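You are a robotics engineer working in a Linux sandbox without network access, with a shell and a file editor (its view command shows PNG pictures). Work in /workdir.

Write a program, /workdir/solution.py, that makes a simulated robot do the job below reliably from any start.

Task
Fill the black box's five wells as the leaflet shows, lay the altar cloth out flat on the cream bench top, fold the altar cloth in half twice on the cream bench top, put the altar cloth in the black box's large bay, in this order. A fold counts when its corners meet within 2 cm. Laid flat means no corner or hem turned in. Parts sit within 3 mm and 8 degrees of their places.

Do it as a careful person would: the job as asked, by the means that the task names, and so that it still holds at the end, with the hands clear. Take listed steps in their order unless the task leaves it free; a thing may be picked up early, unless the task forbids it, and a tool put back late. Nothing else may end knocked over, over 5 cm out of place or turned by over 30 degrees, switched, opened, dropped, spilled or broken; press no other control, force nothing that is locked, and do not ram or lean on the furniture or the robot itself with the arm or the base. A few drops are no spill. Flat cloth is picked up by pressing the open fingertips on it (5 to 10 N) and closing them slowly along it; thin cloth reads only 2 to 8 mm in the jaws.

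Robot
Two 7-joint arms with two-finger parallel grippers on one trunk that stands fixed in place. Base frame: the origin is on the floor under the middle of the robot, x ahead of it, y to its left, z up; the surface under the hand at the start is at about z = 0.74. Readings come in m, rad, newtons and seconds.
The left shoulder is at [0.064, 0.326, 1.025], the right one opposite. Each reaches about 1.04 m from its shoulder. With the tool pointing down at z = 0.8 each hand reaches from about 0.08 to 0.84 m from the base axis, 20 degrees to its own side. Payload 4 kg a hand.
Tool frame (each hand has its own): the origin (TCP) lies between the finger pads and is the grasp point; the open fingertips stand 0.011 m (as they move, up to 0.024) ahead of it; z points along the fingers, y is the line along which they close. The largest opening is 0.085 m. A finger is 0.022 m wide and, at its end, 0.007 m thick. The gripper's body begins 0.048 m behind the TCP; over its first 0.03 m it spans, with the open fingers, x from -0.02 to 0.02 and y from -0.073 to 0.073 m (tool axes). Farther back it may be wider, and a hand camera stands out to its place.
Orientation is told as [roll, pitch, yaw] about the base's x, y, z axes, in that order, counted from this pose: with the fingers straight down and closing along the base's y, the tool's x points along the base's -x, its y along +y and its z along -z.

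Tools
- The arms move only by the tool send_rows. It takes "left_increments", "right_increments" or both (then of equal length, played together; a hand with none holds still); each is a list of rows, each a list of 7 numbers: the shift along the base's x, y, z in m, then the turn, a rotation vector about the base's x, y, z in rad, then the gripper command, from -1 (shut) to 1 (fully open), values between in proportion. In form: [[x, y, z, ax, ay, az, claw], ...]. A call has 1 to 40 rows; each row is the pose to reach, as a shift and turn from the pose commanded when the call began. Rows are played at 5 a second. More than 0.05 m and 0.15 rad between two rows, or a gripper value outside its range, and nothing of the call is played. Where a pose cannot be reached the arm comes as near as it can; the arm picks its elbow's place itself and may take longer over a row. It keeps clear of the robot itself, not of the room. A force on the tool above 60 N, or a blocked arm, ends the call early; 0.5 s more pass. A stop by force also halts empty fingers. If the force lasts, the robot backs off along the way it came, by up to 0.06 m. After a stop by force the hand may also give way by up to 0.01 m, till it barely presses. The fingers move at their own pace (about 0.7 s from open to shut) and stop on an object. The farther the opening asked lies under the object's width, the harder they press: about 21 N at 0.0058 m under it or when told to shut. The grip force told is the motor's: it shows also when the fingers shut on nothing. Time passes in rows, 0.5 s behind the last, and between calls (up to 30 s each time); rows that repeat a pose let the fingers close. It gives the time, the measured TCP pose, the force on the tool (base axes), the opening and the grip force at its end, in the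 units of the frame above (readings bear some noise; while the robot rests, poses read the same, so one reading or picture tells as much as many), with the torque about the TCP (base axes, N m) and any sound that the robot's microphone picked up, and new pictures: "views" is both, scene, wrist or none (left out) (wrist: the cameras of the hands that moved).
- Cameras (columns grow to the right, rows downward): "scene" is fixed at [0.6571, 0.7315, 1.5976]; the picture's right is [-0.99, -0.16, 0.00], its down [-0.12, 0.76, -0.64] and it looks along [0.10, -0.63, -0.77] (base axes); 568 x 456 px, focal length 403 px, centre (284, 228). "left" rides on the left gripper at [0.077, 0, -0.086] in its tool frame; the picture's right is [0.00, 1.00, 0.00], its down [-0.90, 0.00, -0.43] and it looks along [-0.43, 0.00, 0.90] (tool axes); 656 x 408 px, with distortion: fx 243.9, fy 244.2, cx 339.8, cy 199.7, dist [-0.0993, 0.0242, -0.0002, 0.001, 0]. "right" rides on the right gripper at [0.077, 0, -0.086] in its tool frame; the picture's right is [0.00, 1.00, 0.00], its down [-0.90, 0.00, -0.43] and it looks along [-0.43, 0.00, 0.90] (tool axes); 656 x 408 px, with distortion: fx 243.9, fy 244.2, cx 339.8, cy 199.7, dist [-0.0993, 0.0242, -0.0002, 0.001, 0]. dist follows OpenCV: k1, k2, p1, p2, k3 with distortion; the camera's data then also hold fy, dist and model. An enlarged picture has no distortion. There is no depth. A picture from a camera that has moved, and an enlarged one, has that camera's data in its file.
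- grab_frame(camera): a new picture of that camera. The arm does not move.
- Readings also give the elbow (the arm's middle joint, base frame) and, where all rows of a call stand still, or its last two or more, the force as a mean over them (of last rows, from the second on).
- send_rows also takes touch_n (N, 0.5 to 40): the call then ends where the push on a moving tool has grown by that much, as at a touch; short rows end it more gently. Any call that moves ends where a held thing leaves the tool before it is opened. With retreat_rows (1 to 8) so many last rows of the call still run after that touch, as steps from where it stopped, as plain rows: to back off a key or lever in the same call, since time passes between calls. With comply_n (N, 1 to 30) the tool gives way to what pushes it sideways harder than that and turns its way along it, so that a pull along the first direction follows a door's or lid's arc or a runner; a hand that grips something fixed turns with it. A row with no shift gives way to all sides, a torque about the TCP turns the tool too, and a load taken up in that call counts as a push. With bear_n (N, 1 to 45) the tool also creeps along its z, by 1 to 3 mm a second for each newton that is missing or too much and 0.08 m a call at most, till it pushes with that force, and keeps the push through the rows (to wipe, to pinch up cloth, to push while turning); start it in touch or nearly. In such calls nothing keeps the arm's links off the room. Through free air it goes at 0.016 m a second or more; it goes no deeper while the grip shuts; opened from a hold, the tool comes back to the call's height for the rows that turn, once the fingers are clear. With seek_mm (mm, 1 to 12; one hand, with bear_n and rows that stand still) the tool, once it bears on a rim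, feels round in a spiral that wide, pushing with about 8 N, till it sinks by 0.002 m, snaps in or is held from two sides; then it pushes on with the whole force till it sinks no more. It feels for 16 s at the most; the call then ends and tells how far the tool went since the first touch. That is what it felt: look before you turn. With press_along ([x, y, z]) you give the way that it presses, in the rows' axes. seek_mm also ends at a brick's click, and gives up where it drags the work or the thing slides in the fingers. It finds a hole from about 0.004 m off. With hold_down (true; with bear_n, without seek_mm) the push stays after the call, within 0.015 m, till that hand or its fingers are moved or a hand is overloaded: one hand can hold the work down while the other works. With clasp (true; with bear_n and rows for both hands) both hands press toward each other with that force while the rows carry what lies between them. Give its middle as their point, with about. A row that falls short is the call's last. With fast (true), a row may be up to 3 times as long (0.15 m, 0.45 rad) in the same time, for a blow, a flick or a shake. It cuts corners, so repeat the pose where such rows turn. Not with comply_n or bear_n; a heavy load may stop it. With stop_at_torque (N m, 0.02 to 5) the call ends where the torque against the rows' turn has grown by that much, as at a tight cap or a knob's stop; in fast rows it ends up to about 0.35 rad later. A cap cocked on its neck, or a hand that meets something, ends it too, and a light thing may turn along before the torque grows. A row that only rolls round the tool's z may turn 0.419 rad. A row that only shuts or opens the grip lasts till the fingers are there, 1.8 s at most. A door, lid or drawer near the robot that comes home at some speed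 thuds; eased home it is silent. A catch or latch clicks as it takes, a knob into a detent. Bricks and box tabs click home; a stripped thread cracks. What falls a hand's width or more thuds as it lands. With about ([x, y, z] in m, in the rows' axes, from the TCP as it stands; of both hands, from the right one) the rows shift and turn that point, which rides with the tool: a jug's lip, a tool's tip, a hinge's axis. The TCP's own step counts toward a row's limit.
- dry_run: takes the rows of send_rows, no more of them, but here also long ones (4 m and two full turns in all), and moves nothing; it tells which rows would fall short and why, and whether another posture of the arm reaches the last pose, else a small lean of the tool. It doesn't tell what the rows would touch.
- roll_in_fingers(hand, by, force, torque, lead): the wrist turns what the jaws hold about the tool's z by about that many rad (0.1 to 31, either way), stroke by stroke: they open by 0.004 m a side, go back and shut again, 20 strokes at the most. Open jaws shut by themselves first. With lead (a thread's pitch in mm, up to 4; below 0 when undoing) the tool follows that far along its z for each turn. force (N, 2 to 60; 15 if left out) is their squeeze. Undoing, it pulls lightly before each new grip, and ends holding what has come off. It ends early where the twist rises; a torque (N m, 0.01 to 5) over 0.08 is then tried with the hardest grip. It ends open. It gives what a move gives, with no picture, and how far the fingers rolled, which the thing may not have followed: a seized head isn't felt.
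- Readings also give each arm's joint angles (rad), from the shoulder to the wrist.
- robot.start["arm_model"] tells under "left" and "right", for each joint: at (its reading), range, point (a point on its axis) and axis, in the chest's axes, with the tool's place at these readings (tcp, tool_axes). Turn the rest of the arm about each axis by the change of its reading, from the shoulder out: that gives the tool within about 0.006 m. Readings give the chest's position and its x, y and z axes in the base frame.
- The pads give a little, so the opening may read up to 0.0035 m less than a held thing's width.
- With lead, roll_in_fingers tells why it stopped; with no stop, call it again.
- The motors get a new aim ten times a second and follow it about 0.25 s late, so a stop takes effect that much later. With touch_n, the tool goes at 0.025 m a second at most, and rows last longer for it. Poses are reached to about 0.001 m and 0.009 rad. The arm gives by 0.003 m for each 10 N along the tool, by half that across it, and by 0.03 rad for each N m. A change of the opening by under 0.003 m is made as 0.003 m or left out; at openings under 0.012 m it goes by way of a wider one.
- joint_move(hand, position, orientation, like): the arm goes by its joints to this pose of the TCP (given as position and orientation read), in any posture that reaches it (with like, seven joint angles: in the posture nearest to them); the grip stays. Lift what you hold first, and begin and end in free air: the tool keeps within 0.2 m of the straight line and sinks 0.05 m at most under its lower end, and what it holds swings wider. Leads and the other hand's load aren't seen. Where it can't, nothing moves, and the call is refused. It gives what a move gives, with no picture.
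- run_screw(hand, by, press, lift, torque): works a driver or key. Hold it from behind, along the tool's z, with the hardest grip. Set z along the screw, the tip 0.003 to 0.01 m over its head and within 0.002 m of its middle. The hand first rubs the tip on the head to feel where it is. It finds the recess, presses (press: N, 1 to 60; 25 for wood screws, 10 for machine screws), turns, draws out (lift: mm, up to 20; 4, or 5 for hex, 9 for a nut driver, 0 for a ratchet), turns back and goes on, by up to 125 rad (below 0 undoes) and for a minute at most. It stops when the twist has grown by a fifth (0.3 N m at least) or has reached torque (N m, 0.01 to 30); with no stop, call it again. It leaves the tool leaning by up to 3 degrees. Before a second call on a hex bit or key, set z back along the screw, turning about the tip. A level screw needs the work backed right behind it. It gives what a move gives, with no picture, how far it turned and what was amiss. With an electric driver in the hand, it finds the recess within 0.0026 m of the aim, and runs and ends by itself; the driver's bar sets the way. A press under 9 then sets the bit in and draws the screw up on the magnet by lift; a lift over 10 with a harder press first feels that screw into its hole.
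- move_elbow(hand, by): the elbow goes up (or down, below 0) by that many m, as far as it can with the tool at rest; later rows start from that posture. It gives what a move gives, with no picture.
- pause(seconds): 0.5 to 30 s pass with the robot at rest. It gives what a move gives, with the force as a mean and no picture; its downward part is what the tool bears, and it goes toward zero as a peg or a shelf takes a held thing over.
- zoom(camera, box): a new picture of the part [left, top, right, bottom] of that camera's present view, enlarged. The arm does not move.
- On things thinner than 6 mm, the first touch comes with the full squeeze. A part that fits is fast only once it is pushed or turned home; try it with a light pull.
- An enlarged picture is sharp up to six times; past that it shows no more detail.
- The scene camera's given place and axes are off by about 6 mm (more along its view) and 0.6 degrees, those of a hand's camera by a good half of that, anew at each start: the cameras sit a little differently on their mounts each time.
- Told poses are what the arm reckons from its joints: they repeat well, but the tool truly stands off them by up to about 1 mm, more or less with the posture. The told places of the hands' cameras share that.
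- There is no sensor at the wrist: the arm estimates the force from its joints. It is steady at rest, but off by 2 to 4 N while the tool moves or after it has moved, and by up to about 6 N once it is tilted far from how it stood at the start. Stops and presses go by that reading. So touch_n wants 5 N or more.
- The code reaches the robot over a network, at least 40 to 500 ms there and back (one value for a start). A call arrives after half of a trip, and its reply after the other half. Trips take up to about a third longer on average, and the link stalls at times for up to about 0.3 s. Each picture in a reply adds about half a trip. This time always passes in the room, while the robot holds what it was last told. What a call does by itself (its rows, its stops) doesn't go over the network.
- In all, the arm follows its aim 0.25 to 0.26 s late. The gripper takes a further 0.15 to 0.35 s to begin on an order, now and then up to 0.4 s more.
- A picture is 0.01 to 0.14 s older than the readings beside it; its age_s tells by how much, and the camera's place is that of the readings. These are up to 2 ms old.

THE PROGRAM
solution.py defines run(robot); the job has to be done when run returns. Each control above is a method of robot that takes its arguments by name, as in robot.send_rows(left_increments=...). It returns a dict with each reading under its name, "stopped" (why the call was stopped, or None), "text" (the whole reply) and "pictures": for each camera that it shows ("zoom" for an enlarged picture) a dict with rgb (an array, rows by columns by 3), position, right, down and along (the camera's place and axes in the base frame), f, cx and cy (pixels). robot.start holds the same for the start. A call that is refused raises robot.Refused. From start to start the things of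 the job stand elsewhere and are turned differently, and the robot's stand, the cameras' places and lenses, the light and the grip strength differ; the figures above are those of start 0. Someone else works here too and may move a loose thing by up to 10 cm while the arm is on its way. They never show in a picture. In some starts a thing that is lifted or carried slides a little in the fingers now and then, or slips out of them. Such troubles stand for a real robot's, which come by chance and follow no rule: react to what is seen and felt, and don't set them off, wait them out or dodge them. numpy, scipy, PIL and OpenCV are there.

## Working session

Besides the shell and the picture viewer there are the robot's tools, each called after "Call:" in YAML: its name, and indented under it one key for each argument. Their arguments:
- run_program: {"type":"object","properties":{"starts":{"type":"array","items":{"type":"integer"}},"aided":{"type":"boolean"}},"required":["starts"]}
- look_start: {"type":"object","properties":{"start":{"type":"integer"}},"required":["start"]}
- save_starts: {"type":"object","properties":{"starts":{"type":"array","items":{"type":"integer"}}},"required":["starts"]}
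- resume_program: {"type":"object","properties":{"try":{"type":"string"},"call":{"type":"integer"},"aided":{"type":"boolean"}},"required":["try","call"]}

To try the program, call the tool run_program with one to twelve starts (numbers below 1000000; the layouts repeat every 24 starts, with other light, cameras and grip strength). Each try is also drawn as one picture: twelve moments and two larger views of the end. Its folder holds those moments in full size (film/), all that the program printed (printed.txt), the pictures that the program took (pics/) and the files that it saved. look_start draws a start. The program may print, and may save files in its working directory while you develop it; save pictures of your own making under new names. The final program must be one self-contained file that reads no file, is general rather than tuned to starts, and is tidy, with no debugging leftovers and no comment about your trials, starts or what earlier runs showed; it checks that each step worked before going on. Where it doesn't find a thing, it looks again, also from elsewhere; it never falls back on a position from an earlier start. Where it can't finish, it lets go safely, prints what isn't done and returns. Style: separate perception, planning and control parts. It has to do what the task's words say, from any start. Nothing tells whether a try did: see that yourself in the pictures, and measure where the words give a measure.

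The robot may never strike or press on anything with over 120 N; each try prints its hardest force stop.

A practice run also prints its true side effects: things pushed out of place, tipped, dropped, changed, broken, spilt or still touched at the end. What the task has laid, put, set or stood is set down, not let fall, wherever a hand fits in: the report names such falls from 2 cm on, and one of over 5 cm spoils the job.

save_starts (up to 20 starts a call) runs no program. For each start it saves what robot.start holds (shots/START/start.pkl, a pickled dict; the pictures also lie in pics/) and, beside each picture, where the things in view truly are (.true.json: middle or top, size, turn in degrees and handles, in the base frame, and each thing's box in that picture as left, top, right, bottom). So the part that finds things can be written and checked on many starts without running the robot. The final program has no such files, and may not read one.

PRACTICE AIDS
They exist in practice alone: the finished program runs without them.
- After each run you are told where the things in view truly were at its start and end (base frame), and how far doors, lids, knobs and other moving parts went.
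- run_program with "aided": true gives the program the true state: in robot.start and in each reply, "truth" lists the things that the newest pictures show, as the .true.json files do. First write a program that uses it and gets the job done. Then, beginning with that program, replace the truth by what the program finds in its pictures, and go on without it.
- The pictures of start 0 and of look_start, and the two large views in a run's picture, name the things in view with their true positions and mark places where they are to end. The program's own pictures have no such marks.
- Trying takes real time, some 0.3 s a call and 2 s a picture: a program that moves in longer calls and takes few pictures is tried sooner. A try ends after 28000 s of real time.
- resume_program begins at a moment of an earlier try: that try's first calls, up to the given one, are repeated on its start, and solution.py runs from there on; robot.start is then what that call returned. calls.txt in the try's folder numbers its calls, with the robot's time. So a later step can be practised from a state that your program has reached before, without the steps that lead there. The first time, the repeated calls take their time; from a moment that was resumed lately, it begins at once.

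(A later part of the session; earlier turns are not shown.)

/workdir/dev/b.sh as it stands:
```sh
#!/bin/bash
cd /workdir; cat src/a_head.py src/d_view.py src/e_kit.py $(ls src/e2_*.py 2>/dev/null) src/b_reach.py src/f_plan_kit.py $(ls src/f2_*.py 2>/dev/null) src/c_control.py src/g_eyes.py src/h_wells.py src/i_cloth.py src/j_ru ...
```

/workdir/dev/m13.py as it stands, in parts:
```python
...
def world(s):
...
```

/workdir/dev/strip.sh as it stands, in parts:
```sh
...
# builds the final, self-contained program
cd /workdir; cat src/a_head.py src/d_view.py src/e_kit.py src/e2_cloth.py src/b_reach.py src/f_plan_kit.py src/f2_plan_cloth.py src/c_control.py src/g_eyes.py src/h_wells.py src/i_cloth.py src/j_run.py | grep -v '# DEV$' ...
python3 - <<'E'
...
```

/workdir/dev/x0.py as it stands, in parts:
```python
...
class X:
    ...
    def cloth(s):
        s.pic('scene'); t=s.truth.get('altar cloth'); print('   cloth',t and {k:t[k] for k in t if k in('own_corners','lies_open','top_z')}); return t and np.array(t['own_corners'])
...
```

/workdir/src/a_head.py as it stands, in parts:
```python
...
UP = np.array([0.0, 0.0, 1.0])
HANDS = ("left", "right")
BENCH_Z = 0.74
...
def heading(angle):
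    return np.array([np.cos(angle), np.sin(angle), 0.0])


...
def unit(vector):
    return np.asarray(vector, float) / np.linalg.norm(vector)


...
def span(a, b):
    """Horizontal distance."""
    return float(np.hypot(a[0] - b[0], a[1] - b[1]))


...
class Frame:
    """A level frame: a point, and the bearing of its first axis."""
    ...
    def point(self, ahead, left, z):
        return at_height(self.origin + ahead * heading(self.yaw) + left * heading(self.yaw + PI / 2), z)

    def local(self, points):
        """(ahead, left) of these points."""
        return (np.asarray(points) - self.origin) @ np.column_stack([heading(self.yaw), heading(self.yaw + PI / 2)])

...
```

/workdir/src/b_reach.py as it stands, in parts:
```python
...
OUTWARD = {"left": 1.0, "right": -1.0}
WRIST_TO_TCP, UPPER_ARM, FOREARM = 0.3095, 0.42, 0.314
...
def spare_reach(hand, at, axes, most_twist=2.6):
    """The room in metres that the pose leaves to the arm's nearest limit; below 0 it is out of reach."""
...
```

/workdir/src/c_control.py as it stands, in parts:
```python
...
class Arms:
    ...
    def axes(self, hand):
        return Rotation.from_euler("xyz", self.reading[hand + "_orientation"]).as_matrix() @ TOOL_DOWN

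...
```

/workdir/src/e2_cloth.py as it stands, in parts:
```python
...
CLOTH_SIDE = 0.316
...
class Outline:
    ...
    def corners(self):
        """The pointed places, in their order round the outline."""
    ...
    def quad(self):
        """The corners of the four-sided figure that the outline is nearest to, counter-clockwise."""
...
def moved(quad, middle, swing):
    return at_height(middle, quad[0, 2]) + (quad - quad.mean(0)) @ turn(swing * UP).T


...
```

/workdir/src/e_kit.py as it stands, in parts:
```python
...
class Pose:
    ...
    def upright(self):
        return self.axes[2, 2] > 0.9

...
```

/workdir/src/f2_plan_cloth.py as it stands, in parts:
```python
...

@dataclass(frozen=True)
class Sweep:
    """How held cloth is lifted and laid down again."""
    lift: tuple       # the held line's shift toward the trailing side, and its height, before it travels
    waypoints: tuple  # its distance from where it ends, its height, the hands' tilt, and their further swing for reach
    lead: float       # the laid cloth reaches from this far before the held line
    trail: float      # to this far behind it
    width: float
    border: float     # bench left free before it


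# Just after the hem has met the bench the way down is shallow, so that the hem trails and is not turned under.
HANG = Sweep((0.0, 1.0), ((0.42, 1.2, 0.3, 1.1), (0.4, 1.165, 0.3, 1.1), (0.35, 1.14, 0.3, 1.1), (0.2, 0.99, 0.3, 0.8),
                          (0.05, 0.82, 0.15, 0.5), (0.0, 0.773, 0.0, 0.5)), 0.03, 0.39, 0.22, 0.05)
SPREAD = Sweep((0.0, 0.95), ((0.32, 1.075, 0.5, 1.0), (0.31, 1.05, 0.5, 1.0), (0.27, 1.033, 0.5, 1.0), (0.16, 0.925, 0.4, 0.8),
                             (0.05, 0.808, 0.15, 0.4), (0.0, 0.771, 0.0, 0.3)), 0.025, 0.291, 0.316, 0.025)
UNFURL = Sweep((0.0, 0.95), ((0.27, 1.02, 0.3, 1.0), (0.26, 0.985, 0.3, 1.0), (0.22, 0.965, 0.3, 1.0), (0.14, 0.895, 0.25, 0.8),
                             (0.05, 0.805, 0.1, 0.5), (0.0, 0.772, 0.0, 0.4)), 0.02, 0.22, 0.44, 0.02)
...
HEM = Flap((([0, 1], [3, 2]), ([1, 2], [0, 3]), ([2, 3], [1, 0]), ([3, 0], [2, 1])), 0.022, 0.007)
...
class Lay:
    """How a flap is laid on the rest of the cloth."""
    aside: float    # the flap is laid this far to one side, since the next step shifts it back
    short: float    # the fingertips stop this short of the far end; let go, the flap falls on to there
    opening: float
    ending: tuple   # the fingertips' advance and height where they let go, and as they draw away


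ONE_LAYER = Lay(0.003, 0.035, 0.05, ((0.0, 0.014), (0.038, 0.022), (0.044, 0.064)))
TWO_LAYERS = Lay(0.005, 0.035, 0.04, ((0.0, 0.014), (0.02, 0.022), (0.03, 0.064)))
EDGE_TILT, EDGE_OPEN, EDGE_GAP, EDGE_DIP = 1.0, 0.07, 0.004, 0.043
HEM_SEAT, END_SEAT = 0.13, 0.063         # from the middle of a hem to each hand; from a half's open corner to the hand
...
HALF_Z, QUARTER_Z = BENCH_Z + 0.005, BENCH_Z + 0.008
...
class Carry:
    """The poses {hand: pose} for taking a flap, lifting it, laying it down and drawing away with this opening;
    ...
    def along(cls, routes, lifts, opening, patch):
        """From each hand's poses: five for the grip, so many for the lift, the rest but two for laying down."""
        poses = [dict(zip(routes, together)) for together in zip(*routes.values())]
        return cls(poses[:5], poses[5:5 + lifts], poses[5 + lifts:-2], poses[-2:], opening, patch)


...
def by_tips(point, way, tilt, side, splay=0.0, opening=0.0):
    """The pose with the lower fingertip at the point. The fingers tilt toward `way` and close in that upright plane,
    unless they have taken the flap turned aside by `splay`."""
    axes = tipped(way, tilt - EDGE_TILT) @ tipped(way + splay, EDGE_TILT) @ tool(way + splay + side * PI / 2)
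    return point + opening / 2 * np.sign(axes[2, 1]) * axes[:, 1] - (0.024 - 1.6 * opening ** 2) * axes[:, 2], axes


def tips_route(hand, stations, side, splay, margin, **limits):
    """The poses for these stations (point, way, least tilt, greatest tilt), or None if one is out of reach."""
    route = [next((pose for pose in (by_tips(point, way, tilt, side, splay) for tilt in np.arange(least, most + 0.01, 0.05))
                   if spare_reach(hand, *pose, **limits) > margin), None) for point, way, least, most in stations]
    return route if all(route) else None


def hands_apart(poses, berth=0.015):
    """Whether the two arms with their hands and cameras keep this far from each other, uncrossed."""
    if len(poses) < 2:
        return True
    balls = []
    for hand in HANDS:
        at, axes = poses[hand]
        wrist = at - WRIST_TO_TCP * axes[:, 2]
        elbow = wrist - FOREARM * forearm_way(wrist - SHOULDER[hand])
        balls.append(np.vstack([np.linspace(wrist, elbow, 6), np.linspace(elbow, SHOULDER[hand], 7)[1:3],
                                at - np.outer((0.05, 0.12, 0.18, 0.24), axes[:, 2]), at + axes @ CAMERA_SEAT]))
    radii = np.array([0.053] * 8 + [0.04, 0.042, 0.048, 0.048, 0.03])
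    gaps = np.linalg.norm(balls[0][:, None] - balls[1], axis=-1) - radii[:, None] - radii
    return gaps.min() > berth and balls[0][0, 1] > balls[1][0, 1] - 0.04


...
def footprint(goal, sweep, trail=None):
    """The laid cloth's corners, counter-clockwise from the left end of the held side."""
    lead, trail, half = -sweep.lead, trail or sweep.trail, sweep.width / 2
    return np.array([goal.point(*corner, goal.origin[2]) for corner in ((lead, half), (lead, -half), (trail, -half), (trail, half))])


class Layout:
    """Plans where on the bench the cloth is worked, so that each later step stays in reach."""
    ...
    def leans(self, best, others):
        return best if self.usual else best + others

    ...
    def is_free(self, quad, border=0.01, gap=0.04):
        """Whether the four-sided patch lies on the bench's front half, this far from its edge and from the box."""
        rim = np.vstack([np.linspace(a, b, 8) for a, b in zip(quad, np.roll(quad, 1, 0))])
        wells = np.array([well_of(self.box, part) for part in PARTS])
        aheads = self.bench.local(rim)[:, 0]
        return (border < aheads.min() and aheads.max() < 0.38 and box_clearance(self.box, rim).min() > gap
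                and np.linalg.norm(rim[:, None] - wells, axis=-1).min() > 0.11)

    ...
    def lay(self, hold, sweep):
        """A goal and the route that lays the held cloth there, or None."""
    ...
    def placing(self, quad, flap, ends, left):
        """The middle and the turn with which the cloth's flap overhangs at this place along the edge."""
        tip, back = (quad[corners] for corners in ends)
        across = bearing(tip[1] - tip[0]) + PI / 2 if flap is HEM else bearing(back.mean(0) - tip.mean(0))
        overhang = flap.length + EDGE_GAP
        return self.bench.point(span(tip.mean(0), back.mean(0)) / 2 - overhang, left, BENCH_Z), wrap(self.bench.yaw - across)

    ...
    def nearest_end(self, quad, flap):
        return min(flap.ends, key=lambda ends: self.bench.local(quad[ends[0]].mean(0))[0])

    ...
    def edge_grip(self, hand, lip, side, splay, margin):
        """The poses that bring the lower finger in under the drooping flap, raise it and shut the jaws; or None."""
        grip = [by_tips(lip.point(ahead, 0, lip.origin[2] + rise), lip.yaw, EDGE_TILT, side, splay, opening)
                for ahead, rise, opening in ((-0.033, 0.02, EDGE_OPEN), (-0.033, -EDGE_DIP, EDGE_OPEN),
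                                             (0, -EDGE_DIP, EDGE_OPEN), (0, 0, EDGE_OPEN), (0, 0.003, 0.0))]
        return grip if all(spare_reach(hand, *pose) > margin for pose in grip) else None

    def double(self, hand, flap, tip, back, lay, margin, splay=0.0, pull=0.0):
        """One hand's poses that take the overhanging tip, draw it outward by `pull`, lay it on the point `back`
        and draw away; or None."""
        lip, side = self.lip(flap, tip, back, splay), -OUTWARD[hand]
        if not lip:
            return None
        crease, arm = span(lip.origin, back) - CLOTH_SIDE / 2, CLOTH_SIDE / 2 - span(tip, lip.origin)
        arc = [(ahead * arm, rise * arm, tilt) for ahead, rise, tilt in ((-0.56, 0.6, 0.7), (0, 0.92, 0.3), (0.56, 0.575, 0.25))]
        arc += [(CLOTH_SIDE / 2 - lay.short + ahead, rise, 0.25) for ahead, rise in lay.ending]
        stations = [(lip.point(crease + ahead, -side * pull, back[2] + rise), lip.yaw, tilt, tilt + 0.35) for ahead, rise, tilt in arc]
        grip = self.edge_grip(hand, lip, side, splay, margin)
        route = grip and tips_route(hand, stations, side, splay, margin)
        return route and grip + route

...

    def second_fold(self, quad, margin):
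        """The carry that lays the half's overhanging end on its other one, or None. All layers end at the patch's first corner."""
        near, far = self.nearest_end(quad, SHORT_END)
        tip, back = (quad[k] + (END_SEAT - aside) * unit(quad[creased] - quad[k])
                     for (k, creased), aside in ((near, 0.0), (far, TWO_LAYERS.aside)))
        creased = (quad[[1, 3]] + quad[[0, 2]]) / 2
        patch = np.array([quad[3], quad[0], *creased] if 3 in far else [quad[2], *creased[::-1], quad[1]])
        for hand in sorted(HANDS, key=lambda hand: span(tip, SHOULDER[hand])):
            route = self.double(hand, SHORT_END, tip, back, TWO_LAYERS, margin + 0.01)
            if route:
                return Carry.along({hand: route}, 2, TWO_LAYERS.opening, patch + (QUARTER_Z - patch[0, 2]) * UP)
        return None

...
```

```bash
cd /workdir && cp -r src tmp/src_bak_0030 && cat dev/m22.py dev/m35.py dev/e63.py dev/f1.py dev/k.py; nproc
```

```text
from m13 import *
for s in map(int,sys.argv[1:]):
    bench,box,c=world(s); out=[]
    for usual in (True,False):
        L=Layout(bench,box,'right',usual); row=''
        for left in np.arange(-0.12,0.3,0.015):
            sq=footprint(Frame(bench.point(SPREAD.border+SPREAD.lead,left,BENCH_Z),bench.yaw),SPREAD)
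            row+='.' if not L.is_free(sq,gap=0.03) else '#' if L.foldable(sq,ROOMY) and L.slide_flat(sq,TIGHT) else '!' if L.foldable(sq,ROOMY) else '+' if L.slide_flat(sq,TIGHT) else '-'
        out.append(row)
    print('%2d'%s,*out)
from m13 import *
bench,box,c=world(1)
q=np.array([bench.point(a,b,0.742) for a,b in [[-0.0298, 0.2356], [-0.023, -0.0691], [0.2876, -0.0818], [0.2848, 0.2315]]])
C=Layout(bench,box,'right',True).first_fold(q,TIGHT)
for P in C.grip[-1:]+C.lift+C.lay+C.leave: print({h:(p[0].round(3).tolist(),p[1][:,2].round(2).tolist(),p[1][:,1].round(2).tolist()) for h,p in P.items()})
DEBUG=False; STOP=9; LOUD[0]=True
def run(robot):
    A,E,W,C=boot3(robot); CAP[0]=A.reading['time_s']+220
    q=C.lay_flat(); q=C.first_fold(q); q=C.second_fold(q); C.stow(q)
import sys,glob,re,numpy as np
# fold 1 table: order corners near-left, near-right, far-left, far-right
def C(l): return np.array([list(map(int,m.split())) for m in re.findall(r'\(([-\d ]+)\)',l)])
for run in sys.argv[1:]:
  for d in sorted(glob.glob(f'/workdir/runs/{run}_start*'),key=lambda d:int(d.split('start')[-1])):
    try: L=open(d+'/log.txt').read().split('\n')
    except: continue
    for i,l in enumerate(L):
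        if 'carry first_fold [' in l:
            s=[x for x in L[:i] if '] survey open' in x][-1]; rest=L[i+1:]
            try: rows=[s]+[next(x for x in rest if k in x) for k in (']  open','] lifted','] laid','] left open')]
            except StopIteration: continue
            c=[C(x) for x in rows]; o=np.argsort(c[0][:,0]); n=sorted(o[:2],key=lambda k:-c[0][k,1]); f=sorted(o[2:],key=lambda k:-c[0][k,1])
            edge=540 if c[0][n,0].mean()>495 else 490
            q=np.array(eval(l[l.index('[[') :])); over=-np.sort(q[:,0])[:2].mean()*1000
            base=c[0][f,0]
            print('%s/%-3s own%d%d ov%2.0f hem %3.0f>%3.0f>%3.0f'%(run,d.split('start')[-1],n[0],n[1],over,*[np.linalg.norm(c[k][n[0]]-c[k][n[1]]) for k in (0,1,3)]),
                  '| lowx',' '.join('%+3d,%+3d'%tuple(c[k][f,0]-base) for k in (1,2,3,4)),'| lowy %+d,%+d'%tuple(c[4][f,1]-c[0][f,1]),
                  '| held %+d,%+d z%d,%d'%(*(c[3][n,0]-base),*c[3][n,2]),'| dx %+3d,%+3d dy %+3d,%+3d z%2d,%2d'%(*(c[4][n,0]-c[4][f,0]),*(c[4][n,1]-c[4][f,1]),*c[4][n,2]),'top',re.search(r'top ([\d.]+)',rows[4]).group(1))
import sys,glob,re,numpy as np
# per run: layer offsets after each fold, in the cloth's own axes
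for d in sorted(glob.glob(f'/workdir/runs/{sys.argv[1]}_start*'),key=lambda d:int(d.split('start')[-1])):
    out=[]
    try: L=open(d+'/log.txt').read().split('\n')
    except: continue
    for l in L:
        if '] left open' in l:
            c=np.array([list(map(int,m.split())) for m in re.findall(r'\(([-\d ]+)\)',l)]); g=list(map(int,l.split(')')[-1].split()))
            if sorted(g)[2]>200: out.append('H(%d %d)'%tuple(sorted(g)[:2]))
            else:
                o=np.argsort(c[:,2],kind='stable'); out.append('Q%d'%max(g)+'['+' '.join('%d:%+d,%+d'%(k,*(c[k]-c[o[0]])[:2]) for k in range(4) if k!=o[0])+']')
        if 'AGAIN' in l: out.append('AGAIN')
    n=sum('flat?' in l for l in L); w=sum('] wipe {' in l for l in L)
    print('%3s'%d.split('start')[-1],'f%d w%d'%(n,w),*out,open(d+'/printed.txt').read().strip()[-40:].replace('\n',' '))
2
```

```bash
cd /workdir && python3 - <<'E'
p='src/f2_plan_cloth.py'; s=open(p).read()
s=s.replace('''    ending: tuple   # the fingertips' advance and height where they let go, and as they draw away


ONE_LAYER = Lay(0.003, 0.035, 0.05, ((0.0, 0.014), (0.038, 0.022), (0.044, 0.064)))
TWO_LAYERS = Lay(0.005, 0.035, 0.04, ((0.0, 0.014), (0.02, 0.022), (0.03, 0.064)))
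''','''    arc: tuple      # the fingertips' place ahead of and above the crease, as shares of the flap's length, and their tilts
    ending: tuple   # their advance, height and tilts where they let go, and as they draw away


# A long hem that leans back between the jaws would fall back when it is let go, so these end upright.
ONE_LAYER = Lay(0.003, 0.031, 0.05, ((-0.56, 0.6, 0.35, 0.7), (0, 0.92, 0.2, 0.55), (0.56, 0.575, 0.1, 0.4)),
                ((0.0, 0.014, 0.0, 0.0), (0.034, 0.022, 0.0, 0.3), (0.04, 0.064, 0.1, 0.45)))
TWO_LAYERS = Lay(0.005, 0.035, 0.04, ((-0.56, 0.6, 0.7, 1.05), (0, 0.92, 0.3, 0.65), (0.56, 0.575, 0.25, 0.6)),
                 ((0.0, 0.014, 0.25, 0.6), (0.02, 0.022, 0.25, 0.6), (0.03, 0.064, 0.25, 0.6)))
DRAW_TILT, DRAW_RISE, DRAW_GAIN = 0.35, 0.02, 0.011  # the cloth comes farther than the fingertips, as these turn down
''')
a=s.index('    def double(self'); b=s.index('    def second_fold(self')
s=s[:a]+'''    def double(self, hand, flap, tip, back, lay, margin, splay=0.0, pull=0.0, draw=0.0):
        """One hand's poses that take the overhanging tip, pull it outward by `pull`, draw the cloth nearer by `draw`,
        lay the tip on the point `back` and draw away; or None."""
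        lip, side = self.lip(flap, tip, back, splay), -OUTWARD[hand]
        if not lip:
            return None
        crease, arm = span(lip.origin, back) - CLOTH_SIDE / 2 - draw, CLOTH_SIDE / 2 - span(tip, lip.origin)
        arc = [(DRAW_GAIN - draw, DRAW_RISE, DRAW_TILT, DRAW_TILT)] if draw else []
        arc += [(crease + ahead * arm, rise * arm, *tilts) for ahead, rise, *tilts in lay.arc]
        arc += [(crease + CLOTH_SIDE / 2 - lay.short + ahead, *rest) for ahead, *rest in lay.ending]
        stations = [(lip.point(ahead, -side * pull, back[2] + rise), lip.yaw, *tilts) for ahead, rise, *tilts in arc]
        grip = self.edge_grip(hand, lip, side, splay, margin)
        route = grip and tips_route(hand, stations, side, splay, margin)
        return route and grip + route

    def first_fold(self, quad, margin):
        """The carry that lays the overhanging hem on the opposite one, or None. The crease joins the patch's first two corners."""
        hem, back = (quad[corners] for corners in self.nearest_end(quad, HEM))
        pull, splays = 0.003 + (CLOTH_SIDE - span(*hem)) / 2, self.leans((0.0, 0.1, 0.2, 0.3), (0.38, 0.45, 0.52, -0.15, -0.3))
        for draw in (0.06, 0.085, 0.11, 0.035):
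            routes = {}
            for hand in HANDS:
                seats = [side.mean(0) + (OUTWARD[hand] * HEM_SEAT + aside) * unit(side[0] - side[1])
                         for side, aside in ((hem, 0.0), (back, ONE_LAYER.aside))]
                routes[hand] = next(filter(None, (self.double(hand, HEM, *seats, ONE_LAYER, margin, OUTWARD[hand] * splay, pull, draw)
                                                  for splay in splays)), None)
            if all(routes.values()) and span(*(at - WRIST_TO_TCP * axes[:, 2] for (at, axes), *_ in routes.values())) > 0.14:
                patch = np.vstack([(hem + back) / 2, back[::-1]]) - draw * unit(back.mean(0) - hem.mean(0))
                return Carry.along(routes, 3, ONE_LAYER.opening, patch + (HALF_Z - patch[0, 2]) * UP)
        return None

'''+s[b:]
open(p,'w').write(s)
E
cat dev/m13.py | head -30; dev/b.sh cap; cd dev; time python3 m22.py 0 1 2 3 8 14 16 22; python3 m35.py
```

```text
import sys,time; sys.path.insert(0,'dev'); from L import *
g=src('a_head','d_view','e_kit','e2_cloth','b_reach','f_plan_kit','f2_plan_cloth'); globals().update(g)
def world(s):
    T={}
    for f in glob.glob(f'/workdir/shots/{s}/pics/*.true.json'):
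        j=json.load(open(f))
        for t in (j if isinstance(j,list) else j['things']): T[t['name']]=t
    b=T['cream bench top']; yaw=wrap(np.radians(b['yaw']),PI); top=np.array(b.get('top',b.get('centre')))
    bench=Frame(heading(yaw)*(top@heading(yaw)-0.36),yaw)
    bx=T['altar kit box']; by=np.radians(bx['yaw']); box=Frame(at_height(np.array(bx['centre'])-0.026*heading(by),0.745),by)
    return bench,box,np.array(T['altar cloth']['own_corners'])
def fmt(bench,plan):
    hold,goal,route=plan
    return '%s turn %.0f goal %s way %.0f'%({h[0]:(bench.local(p.point).round(2).tolist(),round(np.degrees(wrap(p.facing-bench.yaw))),round(p.lean,2)) for h,p in hold.pinches.items()},np.degrees(wrap(goal.yaw-hold.line.yaw)),bench.local(goal.origin).round(2).tolist(),np.degrees(wrap(goal.yaw-bench.yaw)))
if __name__=='__main__':
  for s in map(int,sys.argv[1:]):
    bench,box,c=world(s); L=Layout(bench,box,'right'); print('== start',s)
    C=[Corner(c[0],bench.yaw-1.0,1),Corner(c[1],bench.yaw+0.6,1),Corner(c[2]+0.15*heading(bench.yaw-1.9),bench.yaw+1.1,1)]
    for i in (0,1):
        t=time.process_time(); r=L.spread(C[i],C[i+1]); print('pair',i,bool(r),'%.1f s'%(time.process_time()-t))
        if not r: continue
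        hold=L.squared(r[1],r[0],TAUT_SPAN); goal,route=L.lay_flat(hold); print('  spread',fmt(bench,(hold,goal,route)))
        p=L.first_fold(footprint(goal,SPREAD),TIGHT); print('  fold1',fmt(bench,p))
        p=L.second_fold(footprint(p[1],FIRST_FOLD),TIGHT); print('  fold2',fmt(bench,p))
        p=L.stow(footprint(p[1],SECOND_FOLD),TIGHT); print('  stow',fmt(bench,p))
 0 .........###++++------------ .........######+++++--------
 1 ...........####++++--------- ...........#########++++----
 2 ....###########++++--------- ....################++++----
 3 .....##########++++--------- .....###############++++----
 8 ..........##++++------------ ..........#####+++++--------
14 ................+++--------- ................####++++----
16 .................----------- .................-----------
22 ..............#++++--------- ..............######++++----
{'left': ([0.513, 0.207, 0.758], [0.81, 0.23, -0.54], [-0.52, -0.15, -0.84]), 'right': ([0.516, -0.047, 0.758], [0.84, -0.01, -0.54], [0.54, -0.01, 0.84])}
{'left': ([0.451, 0.217, 0.784], [0.32, 0.24, -0.92], [-0.92, -0.14, -0.36]), 'right': ([0.454, -0.054, 0.785], [0.34, -0.01, -0.94], [0.94, -0.02, 0.34])}
{'left': ([0.498, 0.216, 0.846], [0.32, 0.24, -0.92], [-0.92, -0.14, -0.36]), 'right': ([0.498, -0.055, 0.848], [0.34, -0.01, -0.94], [0.94, -0.02, 0.34])}
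{'left': ([0.578, 0.215, 0.89], [0.18, 0.25, -0.95], [-0.97, -0.14, -0.22]), 'right': ([0.579, -0.056, 0.893], [0.2, -0.0, -0.98], [0.98, -0.02, 0.2])}
{'left': ([0.656, 0.213, 0.843], [0.08, 0.25, -0.97], [-0.98, -0.14, -0.12]), 'right': ([0.659, -0.058, 0.846], [0.1, -0.0, -1.0], [0.99, -0.02, 0.1])}
{'left': ([0.71, 0.212, 0.779], [-0.02, 0.25, -0.97], [-0.99, -0.14, -0.02]), 'right': ([0.711, -0.059, 0.78], [0.0, 0.0, -1.0], [1.0, -0.02, -0.0])}
{'left': ([0.744, 0.212, 0.787], [-0.02, 0.25, -0.97], [-0.99, -0.14, -0.02]), 'right': ([0.744, -0.059, 0.788], [0.05, -0.0, -1.0], [1.0, -0.02, 0.05])}
{'left': ([0.747, 0.212, 0.829], [0.08, 0.25, -0.97], [-0.98, -0.14, -0.12]), 'right': ([0.749, -0.059, 0.83], [0.1, -0.0, -1.0], [0.99, -0.02, 0.1])}
real	2m24.794s
user	2m24.497s
sys	0m0.162s
```

```bash
cd /workdir && python3 - <<'E'
p='src/f2_plan_cloth.py'; s=open(p).read()
a=s.index('def tips_route('); b=s.index('def hands_apart(')
s=s[:a]+'''def tips_route(hand, stations, side, splay, margin, **limits):
    """The poses for these stations (point, way, least tilt, greatest tilt), or None if one is out of reach."""
    route = []
    for point, way, least, most in reversed(stations):
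        poses = (by_tips(point, way, tilt, side, splay) for tilt in np.arange(least, most + 0.01, 0.05))
        route.insert(0, next((pose for pose in poses if spare_reach(hand, *pose, **limits) > margin), None))
        if not route[0]:
            return None
    return route


'''+s[b:]
s=s.replace('''        grip = [by_tips(lip.point(ahead, 0, lip.origin[2] + rise), lip.yaw, EDGE_TILT, side, splay, opening)
                for ahead, rise, opening in ((-0.033, 0.02, EDGE_OPEN), (-0.033, -EDGE_DIP, EDGE_OPEN),
                                             (0, -EDGE_DIP, EDGE_OPEN), (0, 0, EDGE_OPEN), (0, 0.003, 0.0))]
        return grip if all(spare_reach(hand, *pose) > margin for pose in grip) else None
''','''        grip = []
        for ahead, rise, opening in ((-0.033, 0.02, EDGE_OPEN), (-0.033, -EDGE_DIP, EDGE_OPEN),
                                     (0, -EDGE_DIP, EDGE_OPEN), (0, 0, EDGE_OPEN), (0, 0.003, 0.0)):
            grip.append(by_tips(lip.point(ahead, 0, lip.origin[2] + rise), lip.yaw, EDGE_TILT, side, splay, opening))
            if spare_reach(hand, *grip[-1]) <= margin:
                return None
        return grip
''')
s=s.replace('''                                                  for splay in splays)), None)
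            if all(routes.values()) and span(''','''                                                  for splay in splays)), None)
                if not routes[hand]:
                    break
            if all(routes.values()) and span(''')
open(p,'w').write(s)
E
cd dev; time python3 m22.py 0 22; cat > m36.py <<'E'
from m13 import *
bench,box,c=world(16); print(bench,box,bench.local(box.origin),bench.local(c))
L=Layout(bench,box,'right',False)
for left in np.arange(0.12,0.3,0.03):
    sq=footprint(Frame(bench.point(SPREAD.border+SPREAD.lead,left,BENCH_Z),bench.yaw),SPREAD)
    middle,swing=L.placing(sq,HEM,L.nearest_end(sq,HEM),left); q=moved(sq,middle,swing)
    hem,back=(q[k] for k in L.nearest_end(q,HEM))
    print('left %.2f'%left,L.is_free(sq,gap=0.03),L.is_free(q,-0.06,0.025),q[:,:2].round(2).tolist())
    for hand in HANDS:
        seats=[side.mean(0)+(OUTWARD[hand]*HEM_SEAT)*unit(side[0]-side[1]) for side in (hem,back)]
        for draw in (0.06,0.11):
          print('  ',hand,draw,''.join('.' if not L.edge_grip(hand,L.lip(HEM,*seats,OUTWARD[hand]*sp),-OUTWARD[hand],OUTWARD[hand]*sp,0.012) else '#' if L.double(hand,HEM,*seats,ONE_LAYER,0.012,OUTWARD[hand]*sp,0.003,draw) else 'g' for sp in (-0.45,-0.3,-0.15,0,0.15,0.3,0.45)))
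E
python3 m36.py
```

```text
 0 .........###++++------------ .........######+++++--------
22 ..............#++++--------- ..............######++++----
Frame(origin=array([ 0.38194156, -0.38194156,  0.        ]), yaw=np.float64(-0.7853981633974483)) Frame(origin=array([ 0.39839765, -0.68663135,  0.745     ]), yaw=np.float64(-2.0245819323134224)) [ 0.22708443 -0.20381201] [[0.08776389 0.42284986]
 [0.10614867 0.27577164]
 [0.15847457 0.22768838]
 [0.3083812  0.38042345]]
left 0.12 False True [[0.56, -0.17], [0.34, -0.39], [0.56, -0.61], [0.78, -0.39]]
   left 0.06 ggggggg
   left 0.11 ggggggg
   right 0.06 ......#
   right 0.11 ......#
left 0.15 True True [[0.58, -0.15], [0.36, -0.37], [0.58, -0.59], [0.8, -0.37]]
   left 0.06 ggggggg
   left 0.11 ggggggg
   right 0.06 .....##
   right 0.11 .....##
left 0.18 True True [[0.6, -0.12], [0.38, -0.35], [0.6, -0.57], [0.83, -0.35]]
   left 0.06 ggggggg
   left 0.11 ggggggg
   right 0.06 ....###
   right 0.11 ....###
left 0.21 True True [[0.62, -0.1], [0.4, -0.33], [0.62, -0.55], [0.85, -0.33]]
   left 0.06 ggggggg
   left 0.11 ggggggg
   right 0.06 ...####
   right 0.11 ...####
left 0.24 True True [[0.64, -0.08], [0.42, -0.31], [0.64, -0.53], [0.87, -0.31]]
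   left 0.06 ggggggg
   left 0.11 ggggggg
   right 0.06 ..#####
   right 0.11 ..g####
left 0.27 True True [[0.67, -0.06], [0.44, -0.28], [0.67, -0.51], [0.89, -0.28]]
   left 0.06 ggggggg
   left 0.11 ggggggg
   right 0.06 ..#####
   right 0.11 ..#####
real	0m6.147s
user	0m6.217s
sys	0m0.116s
```

```bash
cd /workdir && python3 - <<'E'
p='src/f2_plan_cloth.py'; s=open(p).read()
a=s.index('@dataclass(frozen=True)\nclass Lay:'); b=s.index('EDGE_TILT, EDGE_OPEN')
s=s[:a]+'''@dataclass(frozen=True)
class Lay:
    """How a flap is laid on the rest of the cloth."""
    aside: float    # the flap is laid this far to one side, since the next step shifts it back
    opening: float
    arc: tuple      # its place ahead of and above the crease, as shares of its length, with the least and greatest tilt
    ending: tuple   # the advance, height and tilts where the fingers let go, and as they draw away


# A long hem that leans back between the jaws would fall back when it is let go, so for it they end upright.
ONE_LAYER = Lay(0.003, 0.05, ((-0.52, 0.6, 0.35, 0.7), (0.03, 0.92, 0.2, 0.4), (0.59, 0.575, 0.1, 0.2)),
                ((0.0, 0.014, 0.0, 0.0), (0.034, 0.022, 0.0, 0.2), (0.04, 0.064, 0.1, 0.3)))
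TWO_LAYERS = Lay(0.005, 0.04, ((-0.48, 0.6, 0.7, 1.05), (0.04, 0.92, 0.3, 0.65), (0.59, 0.575, 0.25, 0.6)),
                 ((0.0, 0.014, 0.25, 0.6), (0.02, 0.022, 0.25, 0.6), (0.03, 0.064, 0.25, 0.6)))
STUB = 0.017   # the held cloth runs straight on for this far beyond the fingertips
SHORT = 0.031  # it is set down this short of the far end; let go, the flap falls on to there
'''+s[b:]
s=s.replace('''def tips_route(hand, stations, side, splay, margin, **limits):
    """The poses for these stations (point, way, least tilt, greatest tilt), or None if one is out of reach."""''','''def tips_route(hand, stations, side, splay, margin, stub=0.0, **limits):
    """The poses for these stations (point, way, least tilt, greatest tilt), or None if one is out of reach.
    The fingertips stay behind the points by what the stub of cloth before them makes up."""''')
s=s.replace('''        poses = (by_tips(point, way, tilt, side, splay) for tilt in np.arange(least, most + 0.01, 0.05))
''','''        poses = (by_tips(point - stub * np.sin(tilt) * heading(way), way, tilt, side, splay)
                 for tilt in np.arange(least, most + 0.01, 0.05))
''')
s=s.replace("splay=0.0, pull=0.0, draw=0.0):","splay=0.0, pull=0.0, draw=0.0, slack=0.0):")
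s=s.replace('''        lay the tip on the point `back` and draw away; or None."""''','''        lay the tip on the point `back` and draw away; or None. For reach the fingers may tilt farther by `slack`."""''')
s=s.replace("[(DRAW_GAIN - draw, DRAW_RISE, DRAW_TILT, DRAW_TILT)]","[(STUB - draw, 0.02, 0.35, 0.35)]")
s=s.replace("CLOTH_SIDE / 2 - lay.short + ahead","CLOTH_SIDE / 2 - SHORT + ahead")
s=s.replace("lip.yaw, *tilts) for ahead, rise, *tilts in arc]","lip.yaw, least, most + slack) for ahead, rise, least, most in arc]")
s=s.replace("route = grip and tips_route(hand, stations, side, splay, margin)","route = grip and tips_route(hand, stations, side, splay, margin, STUB)")
s=s.replace("for draw in (0.06, 0.085, 0.11, 0.035):","for draw, slack in self.leans(((0.06, 0.0), (0.085, 0.0), (0.11, 0.0)), ((0.11, 0.55),)):")
s=s.replace("OUTWARD[hand] * splay, pull, draw)\n                                                  for splay","OUTWARD[hand] * splay,\n                                                              pull, draw, slack) for splay")
open(p,'w').write(s)
E
cd dev; time python3 m22.py 0 1 8 14 16 22; python3 m35.py | cut -c1-200
```

```text
 0 .........###++++------------ .........######++++---------
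 1 ...........####++++--------- ...........#########++++-+++
 8 ..........##++++------------ ..........#####++++---------
14 ................+++--------- ................####++++-+++
16 .................----------- .................###########
22 ..............#++++--------- ..............######++++-+++
{'left': ([0.513, 0.207, 0.758], [0.81, 0.23, -0.54], [-0.52, -0.15, -0.84]), 'right': ([0.516, -0.047, 0.758], [0.84, -0.01, -0.54], [0.54, -0.01, 0.84])}
{'left': ([0.451, 0.217, 0.784], [0.32, 0.24, -0.92], [-0.92, -0.14, -0.36]), 'right': ([0.454, -0.054, 0.785], [0.34, -0.01, -0.94], [0.94, -0.02, 0.34])}
{'left': ([0.498, 0.216, 0.846], [0.32, 0.24, -0.92], [-0.92, -0.14, -0.36]), 'right': ([0.498, -0.055, 0.848], [0.34, -0.01, -0.94], [0.94, -0.02, 0.34])}
{'left': ([0.579, 0.215, 0.89], [0.18, 0.25, -0.95], [-0.97, -0.14, -0.22]), 'right': ([0.58, -0.056, 0.893], [0.2, -0.0, -0.98], [0.98, -0.02, 0.2])}
{'left': ([0.659, 0.213, 0.843], [0.08, 0.25, -0.97], [-0.98, -0.14, -0.12]), 'right': ([0.662, -0.058, 0.846], [0.1, -0.0, -1.0], [0.99, -0.02, 0.1])}
{'left': ([0.71, 0.212, 0.779], [-0.02, 0.25, -0.97], [-0.99, -0.14, -0.02]), 'right': ([0.711, -0.059, 0.78], [0.0, 0.0, -1.0], [1.0, -0.02, -0.0])}
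{'left': ([0.744, 0.212, 0.787], [-0.02, 0.25, -0.97], [-0.99, -0.14, -0.02]), 'right': ([0.743, -0.059, 0.788], [0.05, -0.0, -1.0], [1.0, -0.02, 0.05])}
{'left': ([0.746, 0.212, 0.829], [0.08, 0.25, -0.97], [-0.98, -0.14, -0.12]), 'right': ([0.747, -0.059, 0.83], [0.1, -0.0, -1.0], [0.99, -0.02, 0.1])}
real	0m14.144s
user	0m14.190s
sys	0m0.117s
```

```bash
cd /workdir && dev/b.sh cap
```

```text
(no output)
```

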